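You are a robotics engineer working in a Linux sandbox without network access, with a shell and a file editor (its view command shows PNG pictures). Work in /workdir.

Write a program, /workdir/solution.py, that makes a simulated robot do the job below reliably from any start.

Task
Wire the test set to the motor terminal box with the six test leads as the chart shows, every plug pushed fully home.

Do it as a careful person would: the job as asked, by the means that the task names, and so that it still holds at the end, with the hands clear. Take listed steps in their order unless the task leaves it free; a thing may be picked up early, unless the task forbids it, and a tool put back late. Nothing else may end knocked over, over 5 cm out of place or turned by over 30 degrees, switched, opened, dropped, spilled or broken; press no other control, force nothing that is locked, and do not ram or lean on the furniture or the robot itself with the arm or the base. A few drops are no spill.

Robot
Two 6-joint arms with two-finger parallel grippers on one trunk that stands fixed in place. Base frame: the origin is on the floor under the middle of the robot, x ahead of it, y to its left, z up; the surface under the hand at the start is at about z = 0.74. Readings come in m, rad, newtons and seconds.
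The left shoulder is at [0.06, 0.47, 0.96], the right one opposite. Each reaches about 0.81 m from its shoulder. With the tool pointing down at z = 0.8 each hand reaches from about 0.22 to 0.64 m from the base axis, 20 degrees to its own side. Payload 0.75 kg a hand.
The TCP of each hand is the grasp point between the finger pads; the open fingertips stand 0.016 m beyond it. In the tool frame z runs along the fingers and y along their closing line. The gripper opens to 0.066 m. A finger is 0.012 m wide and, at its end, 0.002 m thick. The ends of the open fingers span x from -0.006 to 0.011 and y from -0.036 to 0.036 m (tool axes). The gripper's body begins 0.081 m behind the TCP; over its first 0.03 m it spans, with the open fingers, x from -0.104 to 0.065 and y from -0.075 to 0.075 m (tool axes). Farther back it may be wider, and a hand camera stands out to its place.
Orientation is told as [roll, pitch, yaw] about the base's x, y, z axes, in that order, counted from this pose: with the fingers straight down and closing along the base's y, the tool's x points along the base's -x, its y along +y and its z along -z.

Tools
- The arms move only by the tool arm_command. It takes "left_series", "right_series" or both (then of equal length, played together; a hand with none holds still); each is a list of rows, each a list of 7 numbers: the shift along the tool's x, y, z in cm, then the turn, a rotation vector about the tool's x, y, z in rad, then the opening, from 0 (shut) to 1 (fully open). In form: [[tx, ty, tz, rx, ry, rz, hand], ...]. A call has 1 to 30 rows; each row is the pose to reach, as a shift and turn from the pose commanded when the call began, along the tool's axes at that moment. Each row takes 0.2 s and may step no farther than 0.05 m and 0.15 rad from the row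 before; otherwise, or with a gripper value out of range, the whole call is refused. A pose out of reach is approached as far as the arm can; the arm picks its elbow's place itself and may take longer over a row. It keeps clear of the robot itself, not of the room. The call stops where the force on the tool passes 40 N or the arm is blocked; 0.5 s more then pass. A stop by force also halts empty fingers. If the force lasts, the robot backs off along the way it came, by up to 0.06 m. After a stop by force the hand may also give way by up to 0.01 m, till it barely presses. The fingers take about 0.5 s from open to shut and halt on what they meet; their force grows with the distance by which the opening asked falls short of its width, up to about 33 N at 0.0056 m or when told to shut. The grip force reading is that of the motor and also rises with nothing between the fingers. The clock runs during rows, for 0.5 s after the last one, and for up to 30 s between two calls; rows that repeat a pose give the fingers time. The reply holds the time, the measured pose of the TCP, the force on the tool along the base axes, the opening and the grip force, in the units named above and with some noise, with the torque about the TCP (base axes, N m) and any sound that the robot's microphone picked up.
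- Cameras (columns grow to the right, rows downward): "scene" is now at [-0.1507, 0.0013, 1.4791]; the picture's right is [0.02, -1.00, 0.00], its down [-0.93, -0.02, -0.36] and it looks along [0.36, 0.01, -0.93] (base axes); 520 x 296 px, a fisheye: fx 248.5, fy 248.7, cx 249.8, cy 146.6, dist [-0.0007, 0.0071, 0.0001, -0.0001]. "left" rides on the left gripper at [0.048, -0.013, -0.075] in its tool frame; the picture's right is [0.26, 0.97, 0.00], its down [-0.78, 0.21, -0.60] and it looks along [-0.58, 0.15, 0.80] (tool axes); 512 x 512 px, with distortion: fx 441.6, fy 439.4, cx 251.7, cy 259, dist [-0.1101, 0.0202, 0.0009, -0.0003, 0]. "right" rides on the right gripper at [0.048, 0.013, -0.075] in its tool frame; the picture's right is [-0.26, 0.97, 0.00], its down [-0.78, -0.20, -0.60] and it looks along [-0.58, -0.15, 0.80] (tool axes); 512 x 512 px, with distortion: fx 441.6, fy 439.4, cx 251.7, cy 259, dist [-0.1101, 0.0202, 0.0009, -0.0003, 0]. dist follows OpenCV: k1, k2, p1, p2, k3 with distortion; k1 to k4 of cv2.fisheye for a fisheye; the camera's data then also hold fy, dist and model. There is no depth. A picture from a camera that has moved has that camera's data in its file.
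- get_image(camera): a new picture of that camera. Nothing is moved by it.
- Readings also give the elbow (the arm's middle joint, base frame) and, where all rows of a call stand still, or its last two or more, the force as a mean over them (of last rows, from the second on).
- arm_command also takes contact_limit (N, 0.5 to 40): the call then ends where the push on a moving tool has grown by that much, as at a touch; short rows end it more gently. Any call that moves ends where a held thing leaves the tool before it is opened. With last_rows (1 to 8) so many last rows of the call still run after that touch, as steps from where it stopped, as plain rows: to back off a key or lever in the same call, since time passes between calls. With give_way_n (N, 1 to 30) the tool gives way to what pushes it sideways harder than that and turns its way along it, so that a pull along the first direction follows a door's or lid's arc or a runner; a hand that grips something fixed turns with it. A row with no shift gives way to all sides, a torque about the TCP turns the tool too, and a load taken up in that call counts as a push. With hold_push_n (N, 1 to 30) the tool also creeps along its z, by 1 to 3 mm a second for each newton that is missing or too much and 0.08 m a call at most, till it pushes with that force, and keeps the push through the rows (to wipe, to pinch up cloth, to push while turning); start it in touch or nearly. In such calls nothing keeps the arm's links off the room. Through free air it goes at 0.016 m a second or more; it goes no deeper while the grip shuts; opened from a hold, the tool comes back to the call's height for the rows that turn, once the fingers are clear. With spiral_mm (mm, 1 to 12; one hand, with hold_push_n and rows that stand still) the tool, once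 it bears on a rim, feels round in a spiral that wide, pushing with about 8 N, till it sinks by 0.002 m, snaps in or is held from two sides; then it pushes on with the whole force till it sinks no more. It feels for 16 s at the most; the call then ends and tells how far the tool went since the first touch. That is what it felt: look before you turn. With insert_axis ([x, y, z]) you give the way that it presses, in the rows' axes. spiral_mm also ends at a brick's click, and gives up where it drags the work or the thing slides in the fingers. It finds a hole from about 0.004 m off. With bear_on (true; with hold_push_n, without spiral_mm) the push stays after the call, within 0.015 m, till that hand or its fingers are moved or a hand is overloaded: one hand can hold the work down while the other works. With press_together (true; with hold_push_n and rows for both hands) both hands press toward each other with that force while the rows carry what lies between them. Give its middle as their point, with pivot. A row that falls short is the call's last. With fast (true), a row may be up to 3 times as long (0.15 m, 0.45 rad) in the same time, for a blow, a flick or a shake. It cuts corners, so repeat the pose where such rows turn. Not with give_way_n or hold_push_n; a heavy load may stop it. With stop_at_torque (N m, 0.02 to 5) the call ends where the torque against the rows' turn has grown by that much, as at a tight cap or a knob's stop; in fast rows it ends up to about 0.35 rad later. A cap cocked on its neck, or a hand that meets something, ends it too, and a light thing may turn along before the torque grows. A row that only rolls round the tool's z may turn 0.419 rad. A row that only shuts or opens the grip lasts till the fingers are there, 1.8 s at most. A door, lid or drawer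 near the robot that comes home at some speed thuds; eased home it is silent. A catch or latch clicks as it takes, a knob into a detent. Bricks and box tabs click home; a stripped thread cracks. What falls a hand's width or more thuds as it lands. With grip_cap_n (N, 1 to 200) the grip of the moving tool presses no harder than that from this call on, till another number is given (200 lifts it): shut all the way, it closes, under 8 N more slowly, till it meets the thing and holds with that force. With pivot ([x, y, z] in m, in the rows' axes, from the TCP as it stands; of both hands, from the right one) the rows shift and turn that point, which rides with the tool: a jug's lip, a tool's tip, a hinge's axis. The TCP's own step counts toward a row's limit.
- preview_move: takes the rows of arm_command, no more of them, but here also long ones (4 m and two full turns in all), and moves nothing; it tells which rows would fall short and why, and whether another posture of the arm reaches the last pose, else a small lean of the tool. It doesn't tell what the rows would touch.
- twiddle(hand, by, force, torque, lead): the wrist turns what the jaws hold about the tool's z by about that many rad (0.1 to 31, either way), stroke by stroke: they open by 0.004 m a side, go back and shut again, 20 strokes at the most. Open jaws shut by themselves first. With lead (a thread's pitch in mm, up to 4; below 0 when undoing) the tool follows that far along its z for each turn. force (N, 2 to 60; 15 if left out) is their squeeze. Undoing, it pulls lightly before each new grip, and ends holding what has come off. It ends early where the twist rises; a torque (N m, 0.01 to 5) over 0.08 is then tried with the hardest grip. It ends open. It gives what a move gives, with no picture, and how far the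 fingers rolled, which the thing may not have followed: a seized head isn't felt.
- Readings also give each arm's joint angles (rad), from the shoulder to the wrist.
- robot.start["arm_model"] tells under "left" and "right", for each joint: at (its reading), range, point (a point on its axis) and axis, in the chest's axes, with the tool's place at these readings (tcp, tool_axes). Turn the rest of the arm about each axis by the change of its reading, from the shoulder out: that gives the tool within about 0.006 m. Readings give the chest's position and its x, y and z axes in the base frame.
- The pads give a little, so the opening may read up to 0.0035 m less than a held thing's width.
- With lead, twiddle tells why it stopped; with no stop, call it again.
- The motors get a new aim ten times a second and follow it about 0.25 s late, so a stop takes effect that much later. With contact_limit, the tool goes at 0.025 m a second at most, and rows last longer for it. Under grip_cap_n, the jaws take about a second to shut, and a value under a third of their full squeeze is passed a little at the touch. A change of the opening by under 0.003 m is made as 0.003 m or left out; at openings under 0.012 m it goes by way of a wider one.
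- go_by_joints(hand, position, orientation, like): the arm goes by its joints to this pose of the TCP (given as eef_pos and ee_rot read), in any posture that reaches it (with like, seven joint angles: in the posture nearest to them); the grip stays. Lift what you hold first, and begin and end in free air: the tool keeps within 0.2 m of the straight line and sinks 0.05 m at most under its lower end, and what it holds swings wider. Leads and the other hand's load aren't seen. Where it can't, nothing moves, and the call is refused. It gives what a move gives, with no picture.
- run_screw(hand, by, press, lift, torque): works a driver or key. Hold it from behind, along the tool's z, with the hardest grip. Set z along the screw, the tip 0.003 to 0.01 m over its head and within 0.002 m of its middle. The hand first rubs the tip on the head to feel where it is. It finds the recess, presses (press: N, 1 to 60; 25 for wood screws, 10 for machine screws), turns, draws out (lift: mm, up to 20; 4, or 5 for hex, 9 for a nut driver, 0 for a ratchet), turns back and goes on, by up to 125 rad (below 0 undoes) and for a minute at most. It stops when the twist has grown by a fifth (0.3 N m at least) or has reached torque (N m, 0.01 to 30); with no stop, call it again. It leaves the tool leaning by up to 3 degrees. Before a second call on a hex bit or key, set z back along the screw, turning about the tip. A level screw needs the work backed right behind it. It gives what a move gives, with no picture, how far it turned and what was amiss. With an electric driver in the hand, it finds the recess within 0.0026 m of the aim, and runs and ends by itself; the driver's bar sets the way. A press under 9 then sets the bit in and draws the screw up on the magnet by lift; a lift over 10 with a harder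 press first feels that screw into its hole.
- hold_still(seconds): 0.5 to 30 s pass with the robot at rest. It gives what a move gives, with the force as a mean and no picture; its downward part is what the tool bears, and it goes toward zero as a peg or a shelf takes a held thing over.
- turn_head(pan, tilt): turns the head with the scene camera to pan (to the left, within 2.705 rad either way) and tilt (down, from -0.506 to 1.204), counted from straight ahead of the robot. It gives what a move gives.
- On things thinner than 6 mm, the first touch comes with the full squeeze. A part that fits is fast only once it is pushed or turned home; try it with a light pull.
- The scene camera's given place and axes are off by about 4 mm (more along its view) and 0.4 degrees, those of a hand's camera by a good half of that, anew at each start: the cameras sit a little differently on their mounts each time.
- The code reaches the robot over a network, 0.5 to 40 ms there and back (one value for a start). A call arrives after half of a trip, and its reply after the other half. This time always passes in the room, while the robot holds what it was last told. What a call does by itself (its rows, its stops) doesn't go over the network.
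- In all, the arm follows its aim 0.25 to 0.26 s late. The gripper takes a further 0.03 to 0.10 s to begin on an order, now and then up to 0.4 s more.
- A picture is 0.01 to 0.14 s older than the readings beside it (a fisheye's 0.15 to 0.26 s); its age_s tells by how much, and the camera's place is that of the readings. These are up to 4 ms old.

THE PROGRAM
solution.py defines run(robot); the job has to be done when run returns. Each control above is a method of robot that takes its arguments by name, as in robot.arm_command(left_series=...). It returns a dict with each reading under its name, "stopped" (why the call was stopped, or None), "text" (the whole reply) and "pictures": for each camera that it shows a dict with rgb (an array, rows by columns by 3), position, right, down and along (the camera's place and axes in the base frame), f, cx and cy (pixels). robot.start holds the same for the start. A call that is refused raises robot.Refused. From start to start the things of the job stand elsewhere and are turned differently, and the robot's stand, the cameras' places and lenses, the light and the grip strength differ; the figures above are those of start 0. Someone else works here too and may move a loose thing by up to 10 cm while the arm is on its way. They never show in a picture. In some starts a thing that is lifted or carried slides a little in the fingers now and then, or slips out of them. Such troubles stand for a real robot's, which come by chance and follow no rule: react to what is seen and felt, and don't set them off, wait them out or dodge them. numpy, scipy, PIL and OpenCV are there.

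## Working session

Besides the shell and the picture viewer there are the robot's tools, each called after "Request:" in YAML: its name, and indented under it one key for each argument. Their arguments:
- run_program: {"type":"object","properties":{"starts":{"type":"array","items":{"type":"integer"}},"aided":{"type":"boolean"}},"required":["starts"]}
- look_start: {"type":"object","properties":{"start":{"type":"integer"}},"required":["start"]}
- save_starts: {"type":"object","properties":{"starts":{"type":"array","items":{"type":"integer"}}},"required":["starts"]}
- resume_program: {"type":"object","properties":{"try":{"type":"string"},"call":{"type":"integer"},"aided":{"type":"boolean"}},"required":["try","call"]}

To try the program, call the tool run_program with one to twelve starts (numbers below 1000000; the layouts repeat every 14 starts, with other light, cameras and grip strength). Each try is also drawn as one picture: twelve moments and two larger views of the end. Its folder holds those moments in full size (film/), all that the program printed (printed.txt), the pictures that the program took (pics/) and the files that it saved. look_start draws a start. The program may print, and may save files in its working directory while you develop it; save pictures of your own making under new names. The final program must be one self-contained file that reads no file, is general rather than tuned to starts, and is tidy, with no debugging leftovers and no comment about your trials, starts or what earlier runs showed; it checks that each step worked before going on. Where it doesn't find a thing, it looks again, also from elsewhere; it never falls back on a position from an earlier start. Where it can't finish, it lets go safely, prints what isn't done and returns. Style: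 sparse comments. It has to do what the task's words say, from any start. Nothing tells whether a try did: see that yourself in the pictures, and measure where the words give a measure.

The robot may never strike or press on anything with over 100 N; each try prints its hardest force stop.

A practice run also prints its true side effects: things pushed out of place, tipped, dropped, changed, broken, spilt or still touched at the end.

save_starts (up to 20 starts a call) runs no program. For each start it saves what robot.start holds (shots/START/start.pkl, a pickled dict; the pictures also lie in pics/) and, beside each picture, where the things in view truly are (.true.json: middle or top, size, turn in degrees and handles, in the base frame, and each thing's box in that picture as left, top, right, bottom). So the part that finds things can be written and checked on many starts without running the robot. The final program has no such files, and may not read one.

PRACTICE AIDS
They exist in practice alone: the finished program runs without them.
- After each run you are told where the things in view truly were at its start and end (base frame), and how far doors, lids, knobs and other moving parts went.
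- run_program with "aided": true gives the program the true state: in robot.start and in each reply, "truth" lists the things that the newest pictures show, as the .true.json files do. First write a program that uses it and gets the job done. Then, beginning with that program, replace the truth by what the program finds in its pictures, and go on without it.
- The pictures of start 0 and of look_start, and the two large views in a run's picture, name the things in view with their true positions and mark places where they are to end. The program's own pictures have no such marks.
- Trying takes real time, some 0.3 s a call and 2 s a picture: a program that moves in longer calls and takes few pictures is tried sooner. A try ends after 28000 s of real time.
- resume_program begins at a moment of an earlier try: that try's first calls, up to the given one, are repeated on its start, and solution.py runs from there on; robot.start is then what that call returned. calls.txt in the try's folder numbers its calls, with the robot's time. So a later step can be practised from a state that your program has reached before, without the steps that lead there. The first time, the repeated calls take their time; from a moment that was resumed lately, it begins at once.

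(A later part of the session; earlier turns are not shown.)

```bash
cd /workdir && sed -n 330,600p src/g_job.py && cat dev/dry.py dev/dbg.py dev/build.py
```

```text
        for plug, socket in pairs:
            for arm, grip in self.servers(colour, socket):
                if self.can_take(arm, plug, grip):
                    dbg("== direct", colour, arm.name, plug[:2, 3], round(np.degrees(yaw_of(plug))), socket)
                    self.pick(arm, colour, plug, grip)
                    return self.plug_in(arm, socket)
        plug, socket = pairs[0] if pairs else (plugs[leader], sockets[leader])
        y = np.clip(self.seat(socket)[1, 3], -0.02, 0.02)
        if not pairs:
            side, other = 1 - 2 * leader, plugs[1 - leader][1, 3]
            y = np.clip(side * max(side * y, side * across[1 - leader] + 0.05), other - 0.3, other + 0.3)
        self.lay_elsewhere(colour, plug, (0.34, y), self.servers(colour, socket))

    # ------------------------------------------------------------ taking and laying down

    def line_up(self, arm, colour, plug, grip):
        """Bring the fingers close over a lying plug, following it if it has moved; tells the pose to take it in."""
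        self.travel(arm, backed(level(plug) @ grip, 0.04), NARROW)
        for _ in range(5):
            seen = refit_lying(self.look(arm), self.boxes, colour, plug)
            if seen is None:
                raise Setback(f"the {colour} plug is not where it was")
            moved, plug = np.linalg.norm(seen[:2, 3] - plug[:2, 3]), seen
            dbg("hover", plug[:3, 3] * 1e3, np.degrees(yaw_of(plug)), moved)
            tool = level(plug) @ grip
            off = (inv(tool) @ arm.tool)[:3, 3]
            if self.clearance(tool, NARROW) < 0.001 or moved > 0.01 and not self.can_take(arm, plug, grip, -0.1):
                raise Setback(f"the {colour} plug cannot be taken that way")
            if np.linalg.norm(off[:2]) < 0.003 and off[2] > -0.026:
                break
            if moved > 0.025:
                self.travel(arm, backed(tool, 0.04))
            else:
                arm.move(backed(tool, 0.018 if moved < 0.01 else 0.04), step=0.015)
        return tool

    def pick(self, arm, colour, plug, grip):
        tool = self.line_up(arm, colour, plug, grip)
        for sink in (0.002, 0.0055, 0.009):
            height = arm.tool[2, 3]
            arm.move(shifted(tool, (0, 0, -sink)), step=0.008, learn=False)
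            dbg("landed", gap(tool, arm.tool)[:3] * 1e3)
            if arm.tool[2, 3] > min(height - 0.0015, tool[2, 3] - sink + 0.003):
                break
        if arm.tool[2, 3] > tool[2, 3] + 0.007:
            raise Setback(f"the fingers did not get down beside the {colour} plug")
        arm.set_grip(0, 3)
        if not 0.009 < arm.opening < 0.0142:
            arm.set_grip(NARROW)
            raise Setback(f"the fingers did not close on the {colour} plug alone")
        self.colour, self.held = colour, inv(upright(grip))
        self.loose[colour] = [known for known in self.loose[colour] if known[1] is not plug]
        arm.move(backed(tool, 0.015), backed(tool, 0.05), step=0.012)
        self.watch(arm, fresh=True)

    def watch(self, arm, panel=None, doubt=0.02, fresh=False):
        """See how the plug sits in the fingers; tells the picture."""
        view = self.look(arm, panel, doubt)
        held = fit_held(view, arm.mount, arm.opening, self.colour, self.held, fresh) if arm.opening > 0.008 else None
        if held is None:
            raise Setback(f"the {self.colour} plug is no longer seen in the fingers")
        self.held = held
        return view

    def put_down(self, arm, place, grip):
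        axes = (place @ grip)[:3, :3]
        tool = pose(place[:3, 3] - axes @ self.held[:3, 3], axes)
        self.travel(arm, shifted(tool, (0, 0, 0.025)))
        self.look(arm)
        tips = np.vstack([finger_corners(side, arm.opening)[:4] for side in (1, -1)])
        sink = apply(tool, np.vstack([tips, apply(self.held, BODY)]))[:, 2].min() - TABLE
        arm.move(shifted(tool, (0, 0, -sink - 0.001)), step=0.008, learn=False)
        self.let_go(arm)
        arm.move(backed(arm.tool, 0.05), step=0.015, rest=0, learn=False)

    def let_go(self, arm):
        self.loose[self.colour].insert(0, (1.0, level(arm.tool @ self.held)))
        self.held = None
        arm.set_grip(NARROW)

    def recover(self, colour, setback):
        """After a setback: lay down what is held and get the hand up."""
        dbg("!! setback", setback)
        self.misses[colour] += 1
        arm = self.busy
        if self.held is not None and arm.opening > 0.004:
            with contextlib.suppress(Setback):
                here = arm.tool @ self.held
                if box_distance(self.boxes, apply(here, PIN)) < 0.03 and here[2, 3] > LYING + 0.02:
                    arm.move(shifted(arm.tool, -0.03 * here[:3, 0]), step=0.012)
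                grip = upright(inv(self.held))
                places = (flat(x, here[1, 3], LYING, yaw) for x in (0.35, 0.39, 0.43) for yaw in (0, yaw_of(here)))
                place = next((T for T in places if self.can_take(arm, T, grip, -0.1)), None)
                if place is not None:
                    self.put_down(arm, place, grip)
        if self.held is not None:
            self.let_go(arm)
        if arm is not None and arm.tool[2, 3] < ALOFT - 0.02:
            with contextlib.suppress(Setback):
                arm.move(raised(arm.tool, ALOFT), step=0.02, learn=False)

    # ------------------------------------------------------------ plugging in

    def plug_in(self, arm, socket):
        panel, hole = self.panels[socket[0]], self.seat(socket, 0) @ pose((PIN_END, 0, 0))

        def lined_up(depth):
            grip = upright(inv(self.held))
            roll = self.socket_roll(arm, socket, grip, False)
            if roll is None:
                raise Setback(f"the {self.colour} plug sits askew in the fingers")
            return self.seat(socket, depth) @ nudge([0, 0, 0, roll, 0, 0]) @ grip

        def tip():
            view = self.watch(arm, panel, 0.004)
            return apply(inv(hole) @ view.pose @ inv(arm.mount) @ self.held, (PIN_END, 0, 0))

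        def tip_at(place):
            return pose(apply(hole, place) - axes @ apply(self.held, (PIN_END, 0, 0)), axes)

        self.travel(arm, shifted(lined_up(-0.045), (0, 0, 0.012)))
        for rise in (0.03, 0.06, None):
            if self.watch(arm, panel).anchor is panel:
                break
            if rise is None:
                raise Setback("the panel is hidden")
            arm.move(shifted(lined_up(-0.045 - rise), (0, 0, rise)), step=0.02)
        for attempt in range(5):
            arm.move(lined_up(-0.026), step=0.012)
            self.watch(arm, panel, 0.01)
            axes = lined_up(0)[:3, :3]
            aside = np.array([(0, 0, 0), (0, 0, 1), (0, 0, -1), (0, 1, 0), (0, -1, 0)][attempt]) * 0.0013
            for depth in (-0.018, -0.011, -0.005, -0.001):
                arm.creep(tip_at(aside + (depth, 0, 0)))
                at = tip()
                dbg("tip", depth, at * 1e3)
            for tries in range(8):
                miss = (aside - at) * (0, 1, 1)
                if at[0] > 0.0035 or np.linalg.norm(miss) > 0.005:
                    break
                beyond = miss * min(1, 0.0004 * tries / (np.linalg.norm(miss) + 1e-6))
                push = hole[:3, :3] @ (800 * beyond + (1.5 + 0.4 * tries, 0, 0))
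                arm.creep(tip_at(aside + beyond + (at[0] + 0.002, 0, 0)), push, learn=False)
                at = tip()
                dbg("feel", tries, at * 1e3, arm.force)
            if at[0] > 0.0035 and np.linalg.norm(at[1:]) < 0.0025:
                return self.seat_fully(arm, socket)
        raise Setback(f"the {self.colour} plug did not find its socket")

    def push_home(self, arm, socket, least):
        """Push straight, ever harder, till the plug is down to its shoulder and goes no farther."""
        seat = self.seat(socket, 0)
        depth = (inv(seat) @ arm.tool @ self.held)[0, 3]
        for force in (7, 13, 18, 22, 25, 28, 31, 34):
            stopped = arm.creep(shifted(arm.tool, seat[:3, 0] * np.clip(HOME - depth, 0, 0.003)), seat[:3, 0] * force, learn=False)
            self.look(arm, self.panels[socket[0]], 0.004)
            before, depth = depth, (inv(seat) @ arm.tool @ self.held)[0, 3]
            dbg("push", force, depth * 1e3, arm.force)
            if stopped or depth > HOME + 0.005 or force >= least and depth > HOME - 0.0012 and depth - before < 0.0005:
                break
        arm.creep(arm.tool, learn=False)

    def seat_fully(self, arm, socket):
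        """Push the held plug home, let go and see that it is."""
        for least in (22, 28, 34):
            self.push_home(arm, socket, least)
            arm.set_grip(NARROW)
            self.held, self.wired[socket] = None, self.colour
            depth = seated_depth(self.look(arm, self.panels[socket[0]]), self.colour, self.seat(socket))
            dbg("== seated", self.colour, socket, depth)
            if depth is None or depth > HOME - SHORT or least == 34:
                break
            self.take_seated(arm, socket, depth)
        arm.move(backed(arm.tool, 0.05), step=0.015, rest=0, learn=False)
        if depth is None:
            self.verify(socket)

    def take_seated(self, arm, socket, depth):
        arm.set_grip(0, 3)
        if not 0.009 < arm.opening < 0.0155:
            arm.set_grip(NARROW)
            raise Setback(f"the fingers did not close on the seated {self.wired[socket]} plug")
        self.colour, self.held = self.wired.pop(socket), inv(arm.tool) @ self.seat(socket, depth)

    def depth_from_above(self, socket):
        """The deepest that a socket's plug is seen to sit, or None if it isn't seen."""
        panel, depths = self.panels[socket[0]], []
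        for swing in (0, 0.4, -0.4):
            view = self.inspect(apply(self.seat(socket), (0.005, 0, 0)), 0.24, swing, panel)
            depth = seated_depth(view, self.wired[socket], self.seat(socket)) if view.anchor is panel else None
            depths += [] if depth is None else [depth]
            if depths and depths[0] > HOME - SHORT / 2:
                break
        dbg("== check", self.wired[socket], socket, np.array(depths) * 1e3)
        return np.median(depths) if depths else None

    def verify(self, socket):
        """Tells whether this socket's plug is home. If not, it is pushed in again, or noted as loose."""
        colour, panel, depth = self.wired[socket], self.panels[socket[0]], self.depth_from_above(socket)
        if depth is not None and depth > HOME - SHORT:
            return True
        for arm, grip in self.servers(colour, socket)[:1]:
            grip = nudge([0, 0, 0, self.socket_roll(arm, socket, grip), 0, 0]) @ grip
            self.travel(arm, backed(self.seat(socket) @ grip, 0.03), NARROW)
            closer = seated_depth(self.look(arm, panel), colour, self.seat(socket))
            if depth is None and closer is None:
                del self.wired[socket]
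                self.loose[colour].insert(0, (1.0, level(self.seat(socket, -0.02))))
                raise Setback(f"the {colour} plug is not in its socket")
            if depth is None and closer > HOME - SHORT:
                return True
            depth = depth if closer is None else min(closer, HOME)
            for distance in (0.015, 0):
                arm.move(backed(self.seat(socket, depth) @ grip, distance), step=0.008)
                self.look(arm, panel)
            self.take_seated(arm, socket, depth)
            self.seat_fully(arm, socket)
        return False

    # ------------------------------------------------------------ the whole

    def hindrance(self, colour):
        """Leads that lie in the middle, and that will cover few others, come first."""
        middle = np.mean([box[1, 3] for box in self.boxes]) / 2
        return 0.04 * len(self.covered(colour)) + abs(np.mean([T[1, 3] for T in self.plugs(colour)] or [1]) - middle)

    def connect(self, colour):
        self.make_way(colour)
        for _ in range(10):
            if self.open_sockets(colour):
                try:
                    self.advance(colour)
                except Setback as setback:
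                    self.recover(colour, setback)

    def wire(self):
        """Tells the sockets whose plug was seen to be home at the end."""
        self.find_boxes()
        self.learn_panels()
        self.read_chart()
        self.sweep()
        for _ in range(4):
            waiting = [colour for colour in COLOURS if self.open_sockets(colour)]
            while waiting:
                waiting.sort(key=self.hindrance)
                self.connect(waiting.pop(0))
            home = []
            for socket, colour in sorted(self.wired.items()):
                try:
                    home += [socket] * self.verify(socket)
                except Setback as setback:
                    self.recover(colour, setback)
            dbg("== home", len(home))
            if len(home) == 2 * len(COLOURS):
                break
        return home


def run(robot):
    job = Job(robot)
    try:
        home = job.wire()
        for colour, sockets in job.chart.items():
            if not set(sockets) <= set(home):
                print(f"Not done: the {colour} lead is not fully home at both ends.")
    except Setback as setback:
        print(f"Not done: {setback}.")
    for arm in job.arms:
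        with contextlib.suppress(Setback):
            job.park(arm)
exec(open('/workdir/dev/lib.py').read())
import sys,time
from multiprocessing import Pool
CH={"red": [(0, 0), (1, 1)], "yellow": [(0, 1), (1, 0)], "blue": [(0, 2), (1, 3)], "green": [(0, 3), (1, 2)], "white": [(0, 4), (1, 5)], "black": [(0, 5), (1, 4)]}
def layout(i):
    seen={}; leads={}
    for f in glob.glob(f'shots/{i}/pics/*.true.json'):
        d=json.load(open(f))
        for t in (d if isinstance(d,list) else d.get('things',d)):
            if t['name'].endswith('plug'): seen[(t['name'].split()[0],tuple(np.round(t['centre'],3)))]=flat(t['centre'][0]+0.003,t['centre'][1],LYING,rad(t['yaw']+90))@pose((-0.0085,0,0))
            if t['name'].endswith('lead'): leads[t['name'].split()[0]]=t
    rng=np.random.default_rng(i); W={c:[T for k,T in seen.items() if k[0]==c] for c in COLOURS}
    for c in COLOURS:
        m=np.array(leads[c]['centre']) if c in leads else np.array([0.38,0.4 if c=='blue' else -0.4,0])
        if not W[c]: a=rng.uniform(-0.6,0.6); W[c]=[flat(m[0],m[1],LYING,a)@pose((0.125,0.034,0))]
        if len(W[c])==1: T=W[c][0]; W[c].append(T@pose((0,0.068*np.sign(apply(inv(T),m)[1]),0)))
    B=spot_boxes(View(Fake(i).start['pictures']['scene']))
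    mid=np.mean([b[1,3] for b in B]); return W,[flat(0.537,mid+s*0.136,0.795,0) for s in (1,-1)]
def sim(i):
    global find_plugs,refit_lying,fit_held,seated_depth,clutter_map
    _LOG.clear(); W,B=layout(i); J=Job(Fake(i)); S=dict(held=None,rows=0); t0=time.time()
    J.panels=[Panel(b) for b in B]; J.chart=CH
    def send(a,aims,grip=None):
        a.grip=a.grip if grip is None else grip; S['rows']+=len(aims)+2.5; a.aim=aims[-1]; a.force=np.zeros(3)
        if a.grip==0 and S['held'] is None:
            c,k=min(((c,k) for c in W for k in (0,1)),key=lambda p:np.linalg.norm(W[p[0]][p[1]][:3,3]-a.tool[:3,3])); S['held']=(c,k,inv(a.tool)@W[c][k])
        if a.grip>0 and S['held'] is not None:
            c,k,_=S['held']; S['held']=None
            if W[c][k][2,3]<0.77: W[c][k]=flat(*W[c][k][:2,3],LYING,yaw_of(W[c][k]))
        a.opening=max(a.grip*JAW,0.0117)
    def place(a,q):
        a.q=q
        if S['held']:
            c,k,H=S['held']; W[c][k]=a.tool@H; o=W[c][1-k]; ex=cable_needed(W[c][k],o)-CABLE
            if ex>0.015:
                if o[2,3]>0.77: dbg('!! taut',c,ex)
                else: d=(W[c][k]-o)[:2,3]; d/=np.linalg.norm(d); W[c][1-k]=flat(*(o[:2,3]+d*ex),LYING,yaw_of(o)+min(1,ex/0.08)*wrap(np.arctan2(-d[1],-d[0])-yaw_of(o))); dbg('!! drag',c,ex)
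    def move(a,*goals,grip=None,step=0.04,rest=2,learn=True):
        p=a.route(goals,step)
        if p is None: raise Setback('cannot reach')
        place(a,p[-1]); send(a,[a.aim]*(len(p)+rest),grip)
    def creep(a,goal,push=(0,0,0),learn=True):
        if np.linalg.norm(push)>6 and S['held']:
            tip=apply(goal@S['held'][2],(BODY_HALF,0,0)); goal=shifted(goal,(min(0,0.537-tip[0]),0,0))
        place(a,a.inverse(goal,a.q)[0]); send(a,[a.aim]*4)
    class V:
        def pixels(s,p): return np.array(p)[:2]*3000
    def look(j,a,first=None,doubt=0): v=V(); v.anchor=first; v.pose=a.tool@a.mount; return v
    Arm.send,Arm.move,Arm.creep,Job.look=send,move,creep,look
    for n in ('find_boxes','learn_panels','read_chart'): setattr(Job,n,lambda s:None)
    find_plugs=lambda v,b,c,size,col:[(0.9,T.copy()) for T in W[col] if T[2,3]<0.77 and abs(T[1,3]-c[1])<0.09 and abs(T[0,3]-c[0])<0.18]
    refit_lying=lambda v,b,c,g:min(W[c],key=lambda T:np.linalg.norm(T[:3,3]-g[:3,3]))
    fit_held=lambda *a:S['held'][2]
    seated_depth=lambda v,c,seat:HOME
    clutter_map=lambda *a:(lambda p:np.zeros(len(p)))
    for a in J.arms: J.park(a)
    home=J.wire()
    L=[l[4:] for l in _LOG if ('==' in l or '!!' in l) and 'seated' not in l and 'check' not in l]
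    short=' '.join((l.split()[2][:3].upper() if 'direct' in l else l.split()[2][:3] if 'lay' in l else '<'+l+'>') for l in L)
    return f'{i} mid {B[0][1,3]-0.136:.2f} sim {S["rows"]*0.2:.0f}s cpu {time.time()-t0:.0f}s: {short}',L
if __name__=='__main__':
    ids=[int(a) for a in sys.argv[1:]] or range(14)
    with Pool(2) as p:
        for s,L in p.imap(sim,ids):
            print(s[:600])
            if len(ids)==1: print('\n'.join(L[:45]))
import pickle as _pk, time as _tm
_LOG, _EV, _N, _VIEWS = [], [], [0], []
_T, _T0 = {}, _tm.time()
def _fmt(x):
    if isinstance(x, np.ndarray): return np.array2string(x, precision=4 if np.abs(x).max(initial=0) < 1 else 1, suppress_small=True, max_line_width=300)
    if isinstance(x, (float, np.floating)): return "%.4g" % x
    return str(x)
def dbg(*a):
    s = " ".join(_fmt(x) for x in a); _LOG.append("[%d] %s" % (_N[0], s))
    if globals().get("ECHO"): print(s)
def _flush():
    while _VIEWS:
        k, v = _VIEWS.pop(); _EV[k]["final"] = v.pose.copy()
def dbg_view(arm, view):
    _flush()
    _VIEWS.append((len(_EV), view)); _EV.append(dict(kind="view", n=_N[0], arm=arm.name, pose=view.pose.copy(), mount=arm.mount.copy(), opening=arm.opening, q=arm.q.copy(), offset=arm.offset.copy()))
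def dbg_move(arm, options):
    r = arm.reply
    _EV.append(dict(kind="move", n=_N[0], arm=arm.name, aim=arm.aim.copy(), q=arm.q.copy(), options=options, stopped=r["stopped"], force=arm.force, tool=arm.tool, opening=arm.opening))
    extra = [l for l in r["text"].split("\n") if not l.startswith(("left_", "right_", "time_s", "chest", "head pan", "left joints", "right joints"))]
    dbg("  mv", arm.name, arm.tool[:3, 3] * 1e3, "q", arm.q.round(2).tolist(), "lag", (arm.aim[:3, 3] - arm.reading[:3, 3]) * 1e3, "F", arm.force, "op", arm.opening, r["stopped"] or "", *extra)
def dbg_data(kind, **kw):
    _EV.append(dict(kind=kind, n=_N[0], **kw))
class _Spy:
    def __init__(s, r): s._r = r; s.start = r.start; s.Refused = r.Refused; s.truth = r.start.get("truth")
    def __getattr__(s, k):
        f = getattr(s._r, k)
        def g(**kw):
            if k != "preview_move": _N[0] += 1
            t = _tm.time(); r = f(**kw); _T[k] = _T.get(k, 0) + _tm.time() - t
            if r.get("truth"): s.truth = r["truth"]; _EV.append(dict(kind="truth", n=_N[0], truth=r["truth"]))
            return r
        return g
def dbg_save():
    dbg("== time", round(_tm.time() - _T0), {k: round(v) for k, v in _T.items()})
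    _flush()
    open("log.txt", "w").write("\n".join(_LOG) + "\n"); _pk.dump(_EV, open("ev.pkl", "wb"))
import sys,glob,re
# usage: build.py [final | dev [extra.py]]
mode=sys.argv[1]
text="".join(open(f).read() for f in sorted(glob.glob('/workdir/src/*.py')))
if mode=='final':
    text="".join(l for l in text.splitlines(True) if not re.match(r'\s*dbg\w*\(',l))
    text=text.rstrip()+"\n"
else:
    text+="\n"+open('/workdir/dev/dbg.py').read()
    for f in sys.argv[2:]: text+="\n"+open(f).read()
    text+='''
_run = run
def run(robot):
    import traceback
    try: _run(_Spy(robot))
    except Exception: dbg(traceback.format_exc()); print(traceback.format_exc()[-900:])
    finally: dbg_save()
'''
compile(text,'solution.py','exec')
open('/workdir/solution.py','w').write(text)
print(len(text.splitlines()),'lines')
```

```bash
cd /workdir && cat src/e_plug.py src/c_panel.py
```

```text
# ---------------------------------------------------------------- plugs

HUES = {"red": (0.82, -0.43, -0.38), "yellow": (0.46, 0.36, -0.82), "green": (-0.69, 0.72, -0.03), "blue": (-0.63, -0.13, 0.77)}
COLOURS = [*HUES, "white", "black"]
LYING = TABLE + BODY_RADIUS


def lathe(*rings, square=0.0):
    """Corners of a solid along x; each ring is (x, radius), and `square` flattens its four sides."""
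    angle = (np.arange(16) + 0.5) * np.pi / 8
    round_part = np.c_[np.cos(angle), np.sin(angle)]
    return np.vstack([np.c_[np.full(16, x), (r - square) * round_part / np.cos(np.pi / 16) + square * np.sign(round_part)] for x, r in rings])


BODY = lathe((-BODY_HALF, 0.0054), (0.001 - BODY_HALF, BODY_RADIUS), (BODY_HALF - 0.001, BODY_RADIUS), (BODY_HALF, 0.0054), square=0.00225)
PIN = lathe((BODY_HALF, PIN_RADIUS), (PIN_END - 0.0013, PIN_RADIUS), (PIN_END, 0.0009))
BOOT = lathe((-BODY_HALF, 0.00415), (BOOT_END, 0.0025))


def tones(view):
    """The picture in log colours, with the bench's colour as zero."""
    if not hasattr(view, "tones"):
        image = np.log(view.rgb + 10)
        uv = np.mgrid[8:image.shape[1]:16, 8:image.shape[0]:16].reshape(2, -1).T
        rays = view.rays(uv) @ view.pose[:3, :3].T
        hits = view.pose[:3, 3] + rays * (TABLE - view.pose[2, 3]) / np.minimum(rays[:, 2:], -1e-3)
        free = sample(view.free, uv) > 0.5
        bench = free & (hits[:, 0] > 0.25) & (hits[:, 0] < 0.52)
        view.tones = image - np.median(sample(image, uv)[bench if bench.sum() > 40 else free], 0)
    return view.tones


def share_of(colour, image):
    """How much of this colour each of these tones has; the bench and other colours have none."""
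    chroma = image - image.mean(-1, keepdims=True)
    strength = np.linalg.norm(chroma, axis=-1) + 1e-6
    if colour in HUES:
        return strength * np.exp(8 * (chroma @ np.float32(HUES[colour]) / strength - 1))
    return (image.mean(-1) * (1 if colour == "white" else -1)).clip(-0.4, 0.9) * np.exp(-(strength / 0.22) ** 2)


def likeness(view, colour):
    """A picture in which this colour is bright."""
    if colour in HUES:
        return (view.rgb - view.rgb.mean(2, keepdims=True)) @ np.float32(HUES[colour])
    return view.rgb.mean(2) * (1 if colour == "white" else -1)


def plug_outline(view, T):
    """Silhouette points of a plug, their normals, and their part: 0 body, 1 pin, 2 boot."""
    solids = (BODY, PIN, BOOT)
    hulls = [cv2.convexHull(view.lens(apply(T, solid)).astype(np.float32)) for solid in solids]
    size = 0.001 * view.K[0, 0] / T[2, 3]
    kept = []
    for k, solid in enumerate(solids):
        points, normals = outline(view, T, solid, max(1.0, 0.6 * size))
        keep = np.array([all(cv2.pointPolygonTest(hull, tuple(uv), True) < -0.6 * size for j, hull in enumerate(hulls) if j != k)
                         for uv in view.lens(apply(T, points))])
        if solid is BOOT:
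            keep &= points[:, 0] > BOOT_END + 0.001
        kept.append((points[keep], normals[keep], np.full(keep.sum(), k)))
    return [np.concatenate(column) for column in zip(*kept)]


def fit_plug(view, colour, prior, spread, reaches, start=None, pin=True):
    """Fit a plug's pose in the camera frame; also tells the share of each part's outline that was found."""
    T, image = prior if start is None else start, likeness(view, colour)
    if T[2, 3] < 0.04:
        return T, np.zeros(3), np.zeros(3)
    size = view.K[0, 0] / T[2, 3]
    for reach in reaches:
        points, normals, part = plug_outline(view, T)
        if not pin:
            points, normals, part = (column[(part != 1) & (points[:, 0] < BODY_HALF - 0.002)] for column in (points, normals, part))
        uv, reach = view.lens(apply(T, points)), max(1.5, reach * size)
        found, strength = find_edges(view.free, image, uv, normals, reach, 1)
        metal = part == 1
        if metal.any():
            found[metal], strength[metal] = find_edges(view.free, tones(view) * 100, uv[metal], normals[metal], min(reach, max(1.5, 0.002 * size)))
        keep = strength > 2.5
        if keep.sum() < 12:
            return T, np.zeros(3), np.zeros(3)
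        T, miss = solve_pose(view, T, points[keep], found[keep], normals[keep], prior, spread, prior, max(0.6, 0.00035 * size))
    shown = np.bincount(part, sample(view.free, uv) > 0.99, 3)
    hits = np.bincount(part[keep][miss < max(0.8, 0.0005 * size)], minlength=3)
    return T, hits / np.maximum(shown, 4), shown / np.maximum(np.bincount(part, minlength=3), 1)


def merit(fit):
    _, hits, shown = fit
    weights = np.array([0.6, 0.15, 0.25]) * (shown > 0.25)
    return hits @ weights / max(weights.sum(), 0.6)


def search_plug(view, colour, prior, spread, reaches, starts, enough=0.93, pin=True):
    """The best fit from several starts, each a shift in mm and perhaps a pitch in rad."""
    best = None
    for x, y, z, *pitch in starts:
        start = prior @ nudge([x / 1000, y / 1000, z / 1000, 0, sum(pitch), 0])
        fit = fit_plug(view, colour, prior, spread, reaches, start, pin)
        if best is None or merit(fit) > merit(best) + 0.02:
            best = fit
        if merit(best) > enough:
            break
    return best


def bench_map(view, boxes, centre, size):
    """The bench seen from above at 1 mm a cell: tones, where they are valid, and each cell's place."""
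    steps = np.arange(-size / 2, size / 2, 0.001)
    grid = np.stack(np.broadcast_arrays(centre[0] + steps[:, None], centre[1] + steps[None, :], LYING), -1)
    uv, eye = view.pixels(grid), view.pose[:3, 3]
    valid = (sample(view.free, uv) > 0.99) & (np.linalg.norm(grid - eye, axis=-1) < 3.2 * (eye[2] - LYING))
    valid &= (grid[..., 0] > 0.24) & (grid[..., 0] < 0.68) & ((grid - eye) @ view.pose[:3, 2] > 0.03)
    for box in boxes:
        foot = apply(inv(box), grid)
        valid &= (foot[..., 0] < 0) | (np.abs(foot[..., 1]) > BOX_HALF)
        corners = np.array(list(itertools.product((0, BOX_DEPTH), (-BOX_HALF, BOX_HALF), (-SOCKET_HEIGHT, BOX_HEIGHT - SOCKET_HEIGHT))))
        start, end = apply(inv(box), eye), foot
        with np.errstate(divide="ignore", invalid="ignore"):
            near, far = (corners[0] - start) / (end - start), (corners[-1] - start) / (end - start)
        valid &= np.minimum(near, far).max(-1) > np.minimum(np.maximum(near, far).min(-1), 1)
    return sample(tones(view), uv), valid, grid


def plug_stamp(colour, yaw):
    """A lying plug from above at 2 mm a cell, the patch round it, and its body."""
    x, y = np.mgrid[-47:47, -47:47] + 0.5
    ahead, aside = x * np.cos(yaw) + y * np.sin(yaw), np.abs(y * np.cos(yaw) - x * np.sin(yaw))
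    body = (np.abs(ahead) < 16.5) & (aside < 6.6)
    tail = (ahead < 0) & (aside < np.interp(ahead, (-28.5, -16), (2, 4.2)))
    pin = (ahead > 16.5) & (ahead < 33) & (aside < 1.8)
    layers = np.dstack([(body | tail) + pin * {"black": -0.6, "white": 0.7}.get(colour, 0), (np.abs(ahead) < 41) & (aside < 13), body])
    return cv2.resize(layers.astype(np.float32), (47, 47), interpolation=cv2.INTER_AREA).transpose(2, 0, 1)


def is_plug(view, colour, T):
    """Tells a plug from a cable or a glint: a black one by its bright pin, the others by their outline."""
    if colour == "black":
        strips = [apply(T, np.c_[np.linspace(0.02, 0.03, 8), np.full(8, aside / 1000), np.zeros(8)]) for aside in (-7, -2, -1, 0, 1, 2, 7)]
        levels = [np.median(sample(tones(view), view.pixels(strip)).mean(1)) for strip in strips]
        return max(levels[1:-1]) > max(levels[0], levels[-1]) + 0.07
    hits = fit_plug(view, colour, inv(view.pose) @ T, np.array([0.002, 0.002, 0.002, 0.01, 0.03, 0.1]), (0.003, 0.0015, 0.001))[1]
    return hits[0] > 0.6 and hits[2] > 0.35


def find_plugs(view, boxes, centre, size, colour):
    """Plugs of this colour that lie on the bench in this picture, as (quality, pose), the best first."""
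    image, valid, grid = bench_map(view, boxes, centre, size)
    fine, least = (share_of(colour, image) * valid).astype(np.float32), {"white": 0.08, "black": 0.25}.get(colour, 0.25)
    if cv2.erode(fine, np.ones((5, 5))).max() < least:
        return []
    shown, shares = (blur(layer.astype(np.float32), 0.8)[::2, ::2] for layer in (valid, fine))
    squares, yaws, scores = shares ** 2 / (shown + 1e-3), rad(np.arange(0, 360, 7.5)), []
    for yaw in yaws:
        stamp, patch, body = plug_stamp(colour, yaw)
        n, s, ss, m, mm, sm, core = (cv2.filter2D(layer, -1, kernel, borderType=cv2.BORDER_CONSTANT) for layer, kernel in (
            (shown, patch), (shown, patch * stamp), (shown, patch * stamp ** 2), (shares, patch), (squares, patch),
            (shares, patch * stamp), (shown, body / body.sum())))
        n = n + 1e-3
        together, spread = sm - s * m / n, np.maximum(ss - s * s / n, 1)
        score = together / np.sqrt(spread * np.maximum(mm - m * m / n, 1e-3)) * (n / patch.sum()).clip(0, 1) ** 0.4
        scores.append(score * (together > least * spread) * (core > 0.9))
    scores, plugs = np.array(scores), []
    best = scores.max(0)
    for r, c in np.argwhere((best == cv2.dilate(best, np.ones((11, 11), np.uint8))) & (best > (0.66 if colour == "white" else 0.6))):
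        k = scores[:, r, c].argmax()
        T = flat(*grid[2 * r, 2 * c], yaws[k] + yaws[1] * peak_offset(*scores[np.arange(k - 1, k + 2) % len(yaws), r, c]))
        dbg("cand", colour, T[:3, 3], np.degrees(yaw_of(T)), best[r, c])
        if is_plug(view, colour, T):
            plugs.append((float(best[r, c]), T))
    return sorted(plugs, key=lambda plug: -plug[0])


def refit_lying(view, boxes, colour, guess):
    """A closer fit of a lying plug; it is sought round about if it has moved."""
    starts = [(0, 0, 0), (5, 0, 0), (-5, 0, 0), (5, 0, -5), (-5, 0, 5), (0, 5, 0), (0, -5, 0), (0, 0, -6), (0, 0, 6)]
    for wider in (False, True):
        if wider:
            found = [T for _, T in find_plugs(view, boxes, guess[:2, 3], 0.24, colour)]
            guess = min(found, key=lambda T: np.linalg.norm(T[:2, 3] - guess[:2, 3]), default=None)
            if guess is None:
                break
        prior = inv(view.pose) @ flat(*guess[:2, 3], (guess[2, 3] + LYING) / 2, yaw_of(guess))
        T, hits, shown = search_plug(view, colour, prior, np.array([0.006, 0.006, 0.003, 0.03, 0.05, 0.2]), (0.004, 0.002, 0.001, 0.0007), starts)
        dbg("refit", hits, shown)
        dbg_data("fit", T=T, colour=colour, prior=prior, what="lying")
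        if hits[0] > 0.55 and shown[0] > 0.4 and (view.pose @ T)[:3, 0] @ guess[:3, 0] > 0.8:
            return view.pose @ T
    return None


def fit_held(view, mount, opening, colour, held, fresh):
    """The plug's pose in the tool frame, or None. Unless freshly taken, it has to move clearly to count as moved."""
    view = copy.copy(view)
    hide_fingers(view, mount, opening, 2, [np.sign(mount[1, 3])])
    prior = inv(mount) @ held
    starts = [(0, 0, 0)] + [(x, 0, z, pitch) for pitch in (0, 0.25, -0.25) for x, z in ((0, 0), (5, 0), (-5, 0), (4, -4), (-4, 4))][1:]
    T, hits, shown = search_plug(view, colour, prior, np.array([0.003, 0.001, 0.002, 0.03, 0.08, 0.03]), (0.003, 0.0015, 0.0007, 0.0005), starts, 0.8)
    if not fresh:
        same = fit_plug(view, colour, prior, np.r_[[0.0001] * 3, [0.002] * 3], (0.0005,))
        if merit(same) > merit((T, hits, shown)) - 0.07:
            T, hits, shown = same
    dbg("held", gap(held, mount @ T) * 1e3, hits, shown)
    dbg_data("fit", T=T, colour=colour, prior=prior, what="held")
    return mount @ T if hits[0] > 0.4 else None


def seated_depth(view, colour, seat):
    """How deep the pin is in its socket, or None if no such plug shows there."""
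    prior = inv(view.pose) @ seat
    T, hits, shown = search_plug(view, colour, prior, np.array([0.005, 0.0003, 0.0003, 0.3, 0.02, 0.02]), (0.003, 0.0015, 0.001, 0.0007),
                                 [(0, 0, 0), (-4, 0, 0), (-8, 0, 0)], 0.75, pin=False)
    dbg("seat", gap(np.eye(4), inv(prior) @ T) * 1e3, hits, shown)
    dbg_data("fit", T=T, colour=colour, prior=prior, what="seat")
    return HOME + (inv(prior) @ T)[0, 3] if hits[0] > 0.4 and shown[0] > 0.5 else None


# ---------------------------------------------------------------- the two socket panels

def on_face(right, down):
    right, down = np.broadcast_arrays(right, down)
    return np.stack([np.zeros(right.shape), -right, -down], -1)


def face_grid(cell, pad=0.0):
    right = np.arange(-BOX_HALF - pad, BOX_HALF + pad + cell / 2, cell)
    down = np.arange(SOCKET_HEIGHT - BOX_HEIGHT - pad, SOCKET_HEIGHT + pad + cell / 2, cell)
    return on_face(right[None, :], down[:, None])


SOCKETS = on_face((np.arange(6) - 2.5) * SOCKET_STEP, 0.0)


def face_edges(view, T, points, outward):
    """Where edges of the face lie in the picture, and their normals there."""
    uv = view.lens(apply(T, points))
    tangent = view.lens(apply(T, points + 1e-4 * np.cross(outward, (1, 0, 0)))) - uv
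    normals = tangent[:, ::-1] * [1, -1] / (np.linalg.norm(tangent, axis=1, keepdims=True) + 1e-9)
    return uv, normals * np.sign(((view.lens(apply(T, points + 1e-4 * outward)) - uv) * normals).sum(1, keepdims=True))


def spot_boxes(scene):
    """Rough poses of the two panels from the head camera, the left one first."""
    cell = 0.004
    grid = face_grid(cell, cell)
    right, down = -grid[..., 1], -grid[..., 2]
    model = np.where((np.abs(right) < FACE_HALF) & (down > -FACE_TOP) & (down < FACE_BOTTOM), 1.0, 0.4)
    for socket in SOCKETS:
        model[np.linalg.norm(grid - socket, axis=-1) < RING] = 0.25
        model[(np.abs(right + socket[1]) < 0.012) & (np.abs(down + 0.025) < 0.009)] = 0.55
    model = blur(model.astype(np.float32), 0.8)
    grey, along, hits = scene.rgb.min(2), np.arange(-0.65, 0.65, cell), []
    strip = on_face(along[None, :], down[:, :1])
    for yaw in rad(np.arange(-24, 24.1, 1.5)):
        for x in np.arange(0.38, 0.72, 0.004):
            T = flat(x, 0, TABLE + SOCKET_HEIGHT, yaw)
            score = correlate(sample(grey, scene.pixels(apply(T, strip))), model)[0]
            for k in np.flatnonzero((score == ndi.maximum_filter1d(score, 21)) & (score > 0.4)):
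                hits.append((score[k], T @ pose((0, right[0, 0] - along[k], 0))))
    chosen = []
    for score, T in sorted(hits, key=lambda hit: -hit[0]):
        if all(np.linalg.norm(T[:2, 3] - other[:2, 3]) > 0.22 for other in chosen):
            dbg("box", score, T[:3, 3], np.degrees(yaw_of(T)))
            chosen.append(T)
        if len(chosen) == 2:
            return sorted(chosen, key=lambda T: -T[1, 3])
    return None


class Panel:
    """One box's face. Once learnt from a picture, it tells where a hand camera really is."""

    CELL = 0.0005

    def __init__(self, T):
        self.pose = T
        self.print = None

    def find_row(self, view, T):
        grid = face_grid(0.001, 0.07)
        grey = sample(view.rgb.min(2), view.lens(apply(T, grid)))
        r = np.hypot(*np.mgrid[-15:16, -15:16])
        rings = (np.where(r < 2.5, 0, np.where(r < 10, 0.35, 1)), np.where(r < 2.5, 0, np.where(np.abs(r - 10) < 0.6, 0.5, 1)))
        score = np.max([correlate(grey, blur(ring.astype(np.float32), 1), (r < 14).astype(np.float32)) for ring in rings], 0)
        score = np.pad(score.clip(0, 1), 15) ** 2
        wide, best = cv2.dilate(score, np.ones((5, 5))), (0, None)
        for step, slant in itertools.product(np.arange(33, 44, 0.8), rad(np.arange(-10, 10.1, 1))):
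            row = np.outer((np.arange(6) - 2.5) * step, (np.sin(slant), np.cos(slant))).round().astype(int)
            total = sum(np.roll(wide, -d, (0, 1)) for d in row)
            if total.max() > best[0]:
                best = total.max(), row + np.unravel_index(total.argmax(), total.shape)
        if best[0] < 2.2 or (best[1] < 5).any() or (best[1] > np.array(score.shape) - 6).any():
            return None
        cells = [(r - 4, c - 4) + np.array(peak(score[r - 4:r + 5, c - 4:c + 5])[1::-1]).round().astype(int) for r, c in best[1]]
        return view.lens(apply(T, [grid[r, c] for r, c in cells]))

    def learn(self, view):
        """Fit the rings and the face's rim in a picture of the whole face, and keep its print."""
        prior = inv(view.pose) @ self.pose
        row = self.find_row(view, prior)
        if row is None:
            return False
        spread = np.r_[[0.03] * 3, [0.05] * 3]
        T, _ = solve_pose(view, prior, np.vstack([SOCKETS] * 2), np.vstack([row] * 2), np.repeat(np.eye(2), 6, 0), prior, spread, prior)
        angle = np.linspace(0, 2 * np.pi, 20, endpoint=False)
        spokes = on_face(np.cos(angle), np.sin(angle))
        across, upright = np.linspace(-0.11, 0.11, 40), np.linspace(-0.055, 0.04, 20)
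        parts = [(socket + RING * spokes, -spokes) for socket in SOCKETS]
        parts += [(on_face(across, -FACE_TOP), (0, 0, 1)), (on_face(across, FACE_BOTTOM), (0, 0, -1)),
                  (on_face(-FACE_HALF, upright), (0, 1, 0)), (on_face(FACE_HALF, upright), (0, -1, 0))]
        points = np.vstack([p for p, _ in parts])
        outward = np.vstack([np.broadcast_to(n, p.shape) for p, n in parts])
        part = np.concatenate([[k] * len(p) for k, (p, _) in enumerate(parts)])
        grey = view.rgb.min(2)
        for reach in (4, 2.5, 1.5):
            uv, normals = face_edges(view, T, points, outward)
            found, strength = find_edges(view.free, grey, uv, normals, reach, 1)
            filled = sample(grey, view.lens(apply(T, points + 0.004 * outward))) < 0.8 * sample(grey, uv - 3 * normals)
            keep = (strength > 4) & (filled | (part >= 6))
            T, miss = solve_pose(view, T, points[keep], found[keep], normals[keep], prior, spread, prior, 0.4)
        hit = np.bincount(part[keep][miss < 0.8], minlength=10) / np.bincount(part)
        grid = view.lens(apply(T, face_grid(self.CELL)))
        shown = sample(view.free, grid[12:-12, 12:-12]).mean()
        dbg("learn", hit, np.median(miss), shown)
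        if (hit[:6] > 0.5).sum() < 5 or hit[6:8].min() < 0.4 or hit[8:].min() < 0.3 or shown < 0.985:
            return False
        self.print = blur(sample(grey, grid), 0.7)
        slopes = np.dstack([ndi.gaussian_filter(self.print, 1, order=order) for order in ((0, 1), (1, 0))])
        steep = np.linalg.norm(slopes, axis=2)
        cells = np.argwhere(cv2.Canny(*(16 * slopes).astype(np.int16).transpose(2, 0, 1).copy(), 16 * 0.15 * steep.max(), 16 * 0.25 * steep.max(), L2gradient=True))
        cells = cells[(cells > 8).all(1) & (cells < np.array(steep.shape) - 8).all(1)][::2]
        darker = -slopes[cells[:, 0], cells[:, 1]] / steep[cells[:, 0], cells[:, 1], None]
        found, strength = find_edges(np.ones_like(steep), self.print, cells[:, ::-1].astype(float), darker, 1.5, 1)
        self.marks = (face_grid(self.CELL)[0, 0] + on_face(*(found.T * self.CELL)))[strength > 0]
        self.darker = on_face(*darker.T)[strength > 0]
        return True

    def slide(self, view, grey, T):
        """T moved along the face to where the print matches the picture best."""
        uv = view.lens(apply(T, face_grid(self.CELL)[16:-16:3, 16:-16:3]))
        shown = (sample(view.free, uv) > 0.99).astype(np.float32)
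        coarse = blur(self.print, 2)[1::3, 1::3]
        level = blur(sample(grey, uv) * shown, 6) / (blur(shown, 6) + 1e-6)
        c, r, _ = peak(correlate(np.pad(coarse - blur(coarse, 6), 12), blur((sample(grey, uv) - level) * shown, 0.7)))
        return T @ pose(-on_face((c - 17) * 3 * self.CELL, (r - 17) * 3 * self.CELL))

    def track(self, view, doubt=0.02):
        """The panel's pose in the camera frame, or None if too little of it shows."""
        prior = inv(view.pose) @ self.pose
        places = apply(prior, self.marks)
        shown = np.flatnonzero((sample(view.free, view.lens(places)) > 0.5) & (places[:, 2] > 0.03))
        eye = inv(prior)[:3, 3]
        if len(shown) < 60 or eye[0] > -0.4 * np.linalg.norm(eye - self.marks[shown].mean(0)):
            return None
        shown = shown[::len(shown) // 600 + 1]
        points, outward, size = self.marks[shown], self.darker[shown], view.K[0, 0] / np.median(places[shown, 2])
        grey = view.rgb.min(2)
        soft = blur(grey, np.sqrt(max((0.0007 * size) ** 2 - 0.5, 0.2)))
        for slid in ((False, True) if doubt < 0.01 else (True, False)):
            T = self.slide(view, grey, prior) if slid else prior
            for reach in (0.003, 0.002, 0.001, 0.0007):
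                uv, normals = face_edges(view, T, points, outward)
                found, strength = find_edges(view.free, soft, uv, normals, max(1.5, reach * size), 1)
                keep = strength * size > 4000
                if keep.sum() < 40:
                    break
                T, miss = solve_pose(view, T, points[keep], found[keep], normals[keep], prior,
                                     np.r_[[doubt / 4 + 0.001] * 3, [doubt] * 3], np.eye(4), max(0.6, 0.0004 * size))
            else:
                good = miss < max(0.6, 0.00035 * size)
                share = good.sum() / max(1, (sample(view.free, uv) > 0.99).sum())
                crossing = np.linalg.eigvalsh(normals[keep][good].T @ normals[keep][good])[0]
                dbg("track", slid, len(points), good.sum(), share, crossing, np.median(miss), gap(prior, T) * 1e3)
                if share > 0.45 and crossing > 12:
                    return T
        return None
```

```bash
cd /workdir && python dev/build.py dev && cat dev/runlib.py dev/show.py dev/lib.py && grep -n "seat\b\|seated" runs/010_*/log.txt | sed -n 1,8p
```

```text
1680 lines
exec(open('/workdir/dev/lib.py').read())
class Run:
    def __init__(s,name):
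        s.dir=glob.glob(f'/workdir/runs/{name}*')[0]; s.ev=pickle.load(open(s.dir+'/ev.pkl','rb'))
        files=[f for f in sorted(glob.glob(s.dir+'/pics/*.png'),key=lambda f:int(os.path.basename(f).split('_')[0])) if 'scene' not in f and not os.path.basename(f).startswith('000')]
        s.vev=[e for e in s.ev if e['kind']=='view']; s.files={e['n']:f for e,f in zip(s.vev,files)}; s.vev={e['n']:e for e in s.vev}
        if len(files)!=len(s.vev): print('mismatch',len(files),len(s.vev))
    def view(s,n):
        e=s.vev[n]; v=View(load(s.files[n])); v.pose=e.get('final',e['pose']); v.mount=e['mount']; v.opening=e['opening']; hide_fingers(v,e['mount'],e['opening']); return v
    def data(s,n,kind): return [e for e in s.ev if e['n']==n and e['kind']==kind]

def show(name,ns,cols=4,sc=0.8,box=None,gamma=0.7):
    R=Run(name) if isinstance(name,str) else name; out=[]
    for n in ns:
        v=R.view(n); im=cv2.resize(255*(v.rgb/255)**gamma,None,fx=sc,fy=sc,interpolation=cv2.INTER_CUBIC if sc>1 else cv2.INTER_AREA)
        for d in R.data(n,'fit')[-1:]: draw(v,d['T'],im,(0,255,0) if d.get('colour')!='green' else (255,0,255),sc)
        im=im[::-1,::-1]
        if box: im=im[int(box[1]*sc):int(box[3]*sc),int(box[0]*sc):int(box[2]*sc)]
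        im=np.ascontiguousarray(im.clip(0,255).astype(np.uint8)); cv2.putText(im,str(n),(5,20),0,0.7,(255,0,255),2); out.append(im)
    save(tile(out,cols))
exec(open('/workdir/dev/runlib.py').read())
import sys
# show.py run n,n,n [cols sc [x0,y0,x1,y1]]
a=sys.argv; R=Run(a[1]); ns=[]
for p in a[2].split(','):
    if '-' in p:
        lo,hi=map(int,p.split('-')); ns+=[n for n in R.files if lo<=n<=hi]
    else: ns.append(min(R.files,key=lambda n:abs(n-int(p)-0.1)))
show(R,ns,int(a[3]) if len(a)>3 else 4,float(a[4]) if len(a)>4 else 0.7,list(map(int,a[5].split(','))) if len(a)>5 else None)
import glob, json, pickle, os
os.chdir('/workdir')
for _f in sorted(glob.glob('src/*.py'))+['dev/dbg.py']: exec(compile(open(_f).read(),_f,'exec'))
np.set_printoptions(suppress=True,precision=4,linewidth=200)
def load(f):
    d=json.load(open(f[:-4]+'.json')); d['rgb']=cv2.imread(f)[...,::-1].copy(); return d
class Fake:
    def __init__(s,i): s.start=pickle.load(open(f'shots/{i}/start.pkl','rb'))
def save(im,f='dev/v.png'): cv2.imwrite(f,np.clip(im,0,255).astype(np.uint8)[...,::-1])
def tile(ims,cols):
    H=max(i.shape[0] for i in ims);W=max(i.shape[1] for i in ims)
    ims=[np.pad(i,((0,H-i.shape[0]),(0,W-i.shape[1]),(0,0))) for i in ims]
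    while len(ims)%cols: ims.append(np.zeros_like(ims[0]))
    return np.vstack([np.hstack(ims[i:i+cols]) for i in range(0,len(ims),cols)])
def draw(v,T,im=None,col=(255,0,255),sc=1):
    im=v.rgb.copy() if im is None else im
    p,n,k=plug_outline(v,T)
    for u in (v.lens(apply(T,p))+0.5)*sc-0.5:
        x,y=u.round().astype(int)
        if 0<=x<im.shape[1] and 0<=y<im.shape[0]: im[y:y+2,x:x+2]=col
    return im
def crop(v,T,half=60,sc=3,col=(255,0,255)):
    im=cv2.resize(v.rgb,None,fx=sc,fy=sc,interpolation=cv2.INTER_CUBIC); draw(v,T,im,col,sc)
    x,y=(v.lens(T[:3,3])*sc).astype(int); h=half*sc
    return np.pad(im,((h,h),(h,h),(0,0)))[y:y+2*h,x:x+2*h][::-1,::-1]
218:[76] seat [  0.1   0.2  -0.2 -61.3 -15.4 -10.2] [0.8 0.4 1. ] [1. 1. 1.]
219:[76] == seated black (1, 4) 0.01709
301:[116] seat [  0.4   0.1   0.1 256.3   2.8  -4.4] [0.8 0.6 1. ] [1. 1. 1.]
302:[116] == seated black (0, 5) 0.01736
404:[164] seat [  0.5   0.4   0.1  30.9 -16.6 -20.2] [0.7 0.6 1. ] [0.9 1.  1. ]
405:[164] == seated red (0, 0) 0.01753
566:[249] seat [  0.9  -0.1   0.1  77.5 -10.5   5.7] [1. 0. 1.] [1. 1. 1.]
567:[249] == seated red (1, 1) 0.0179
```

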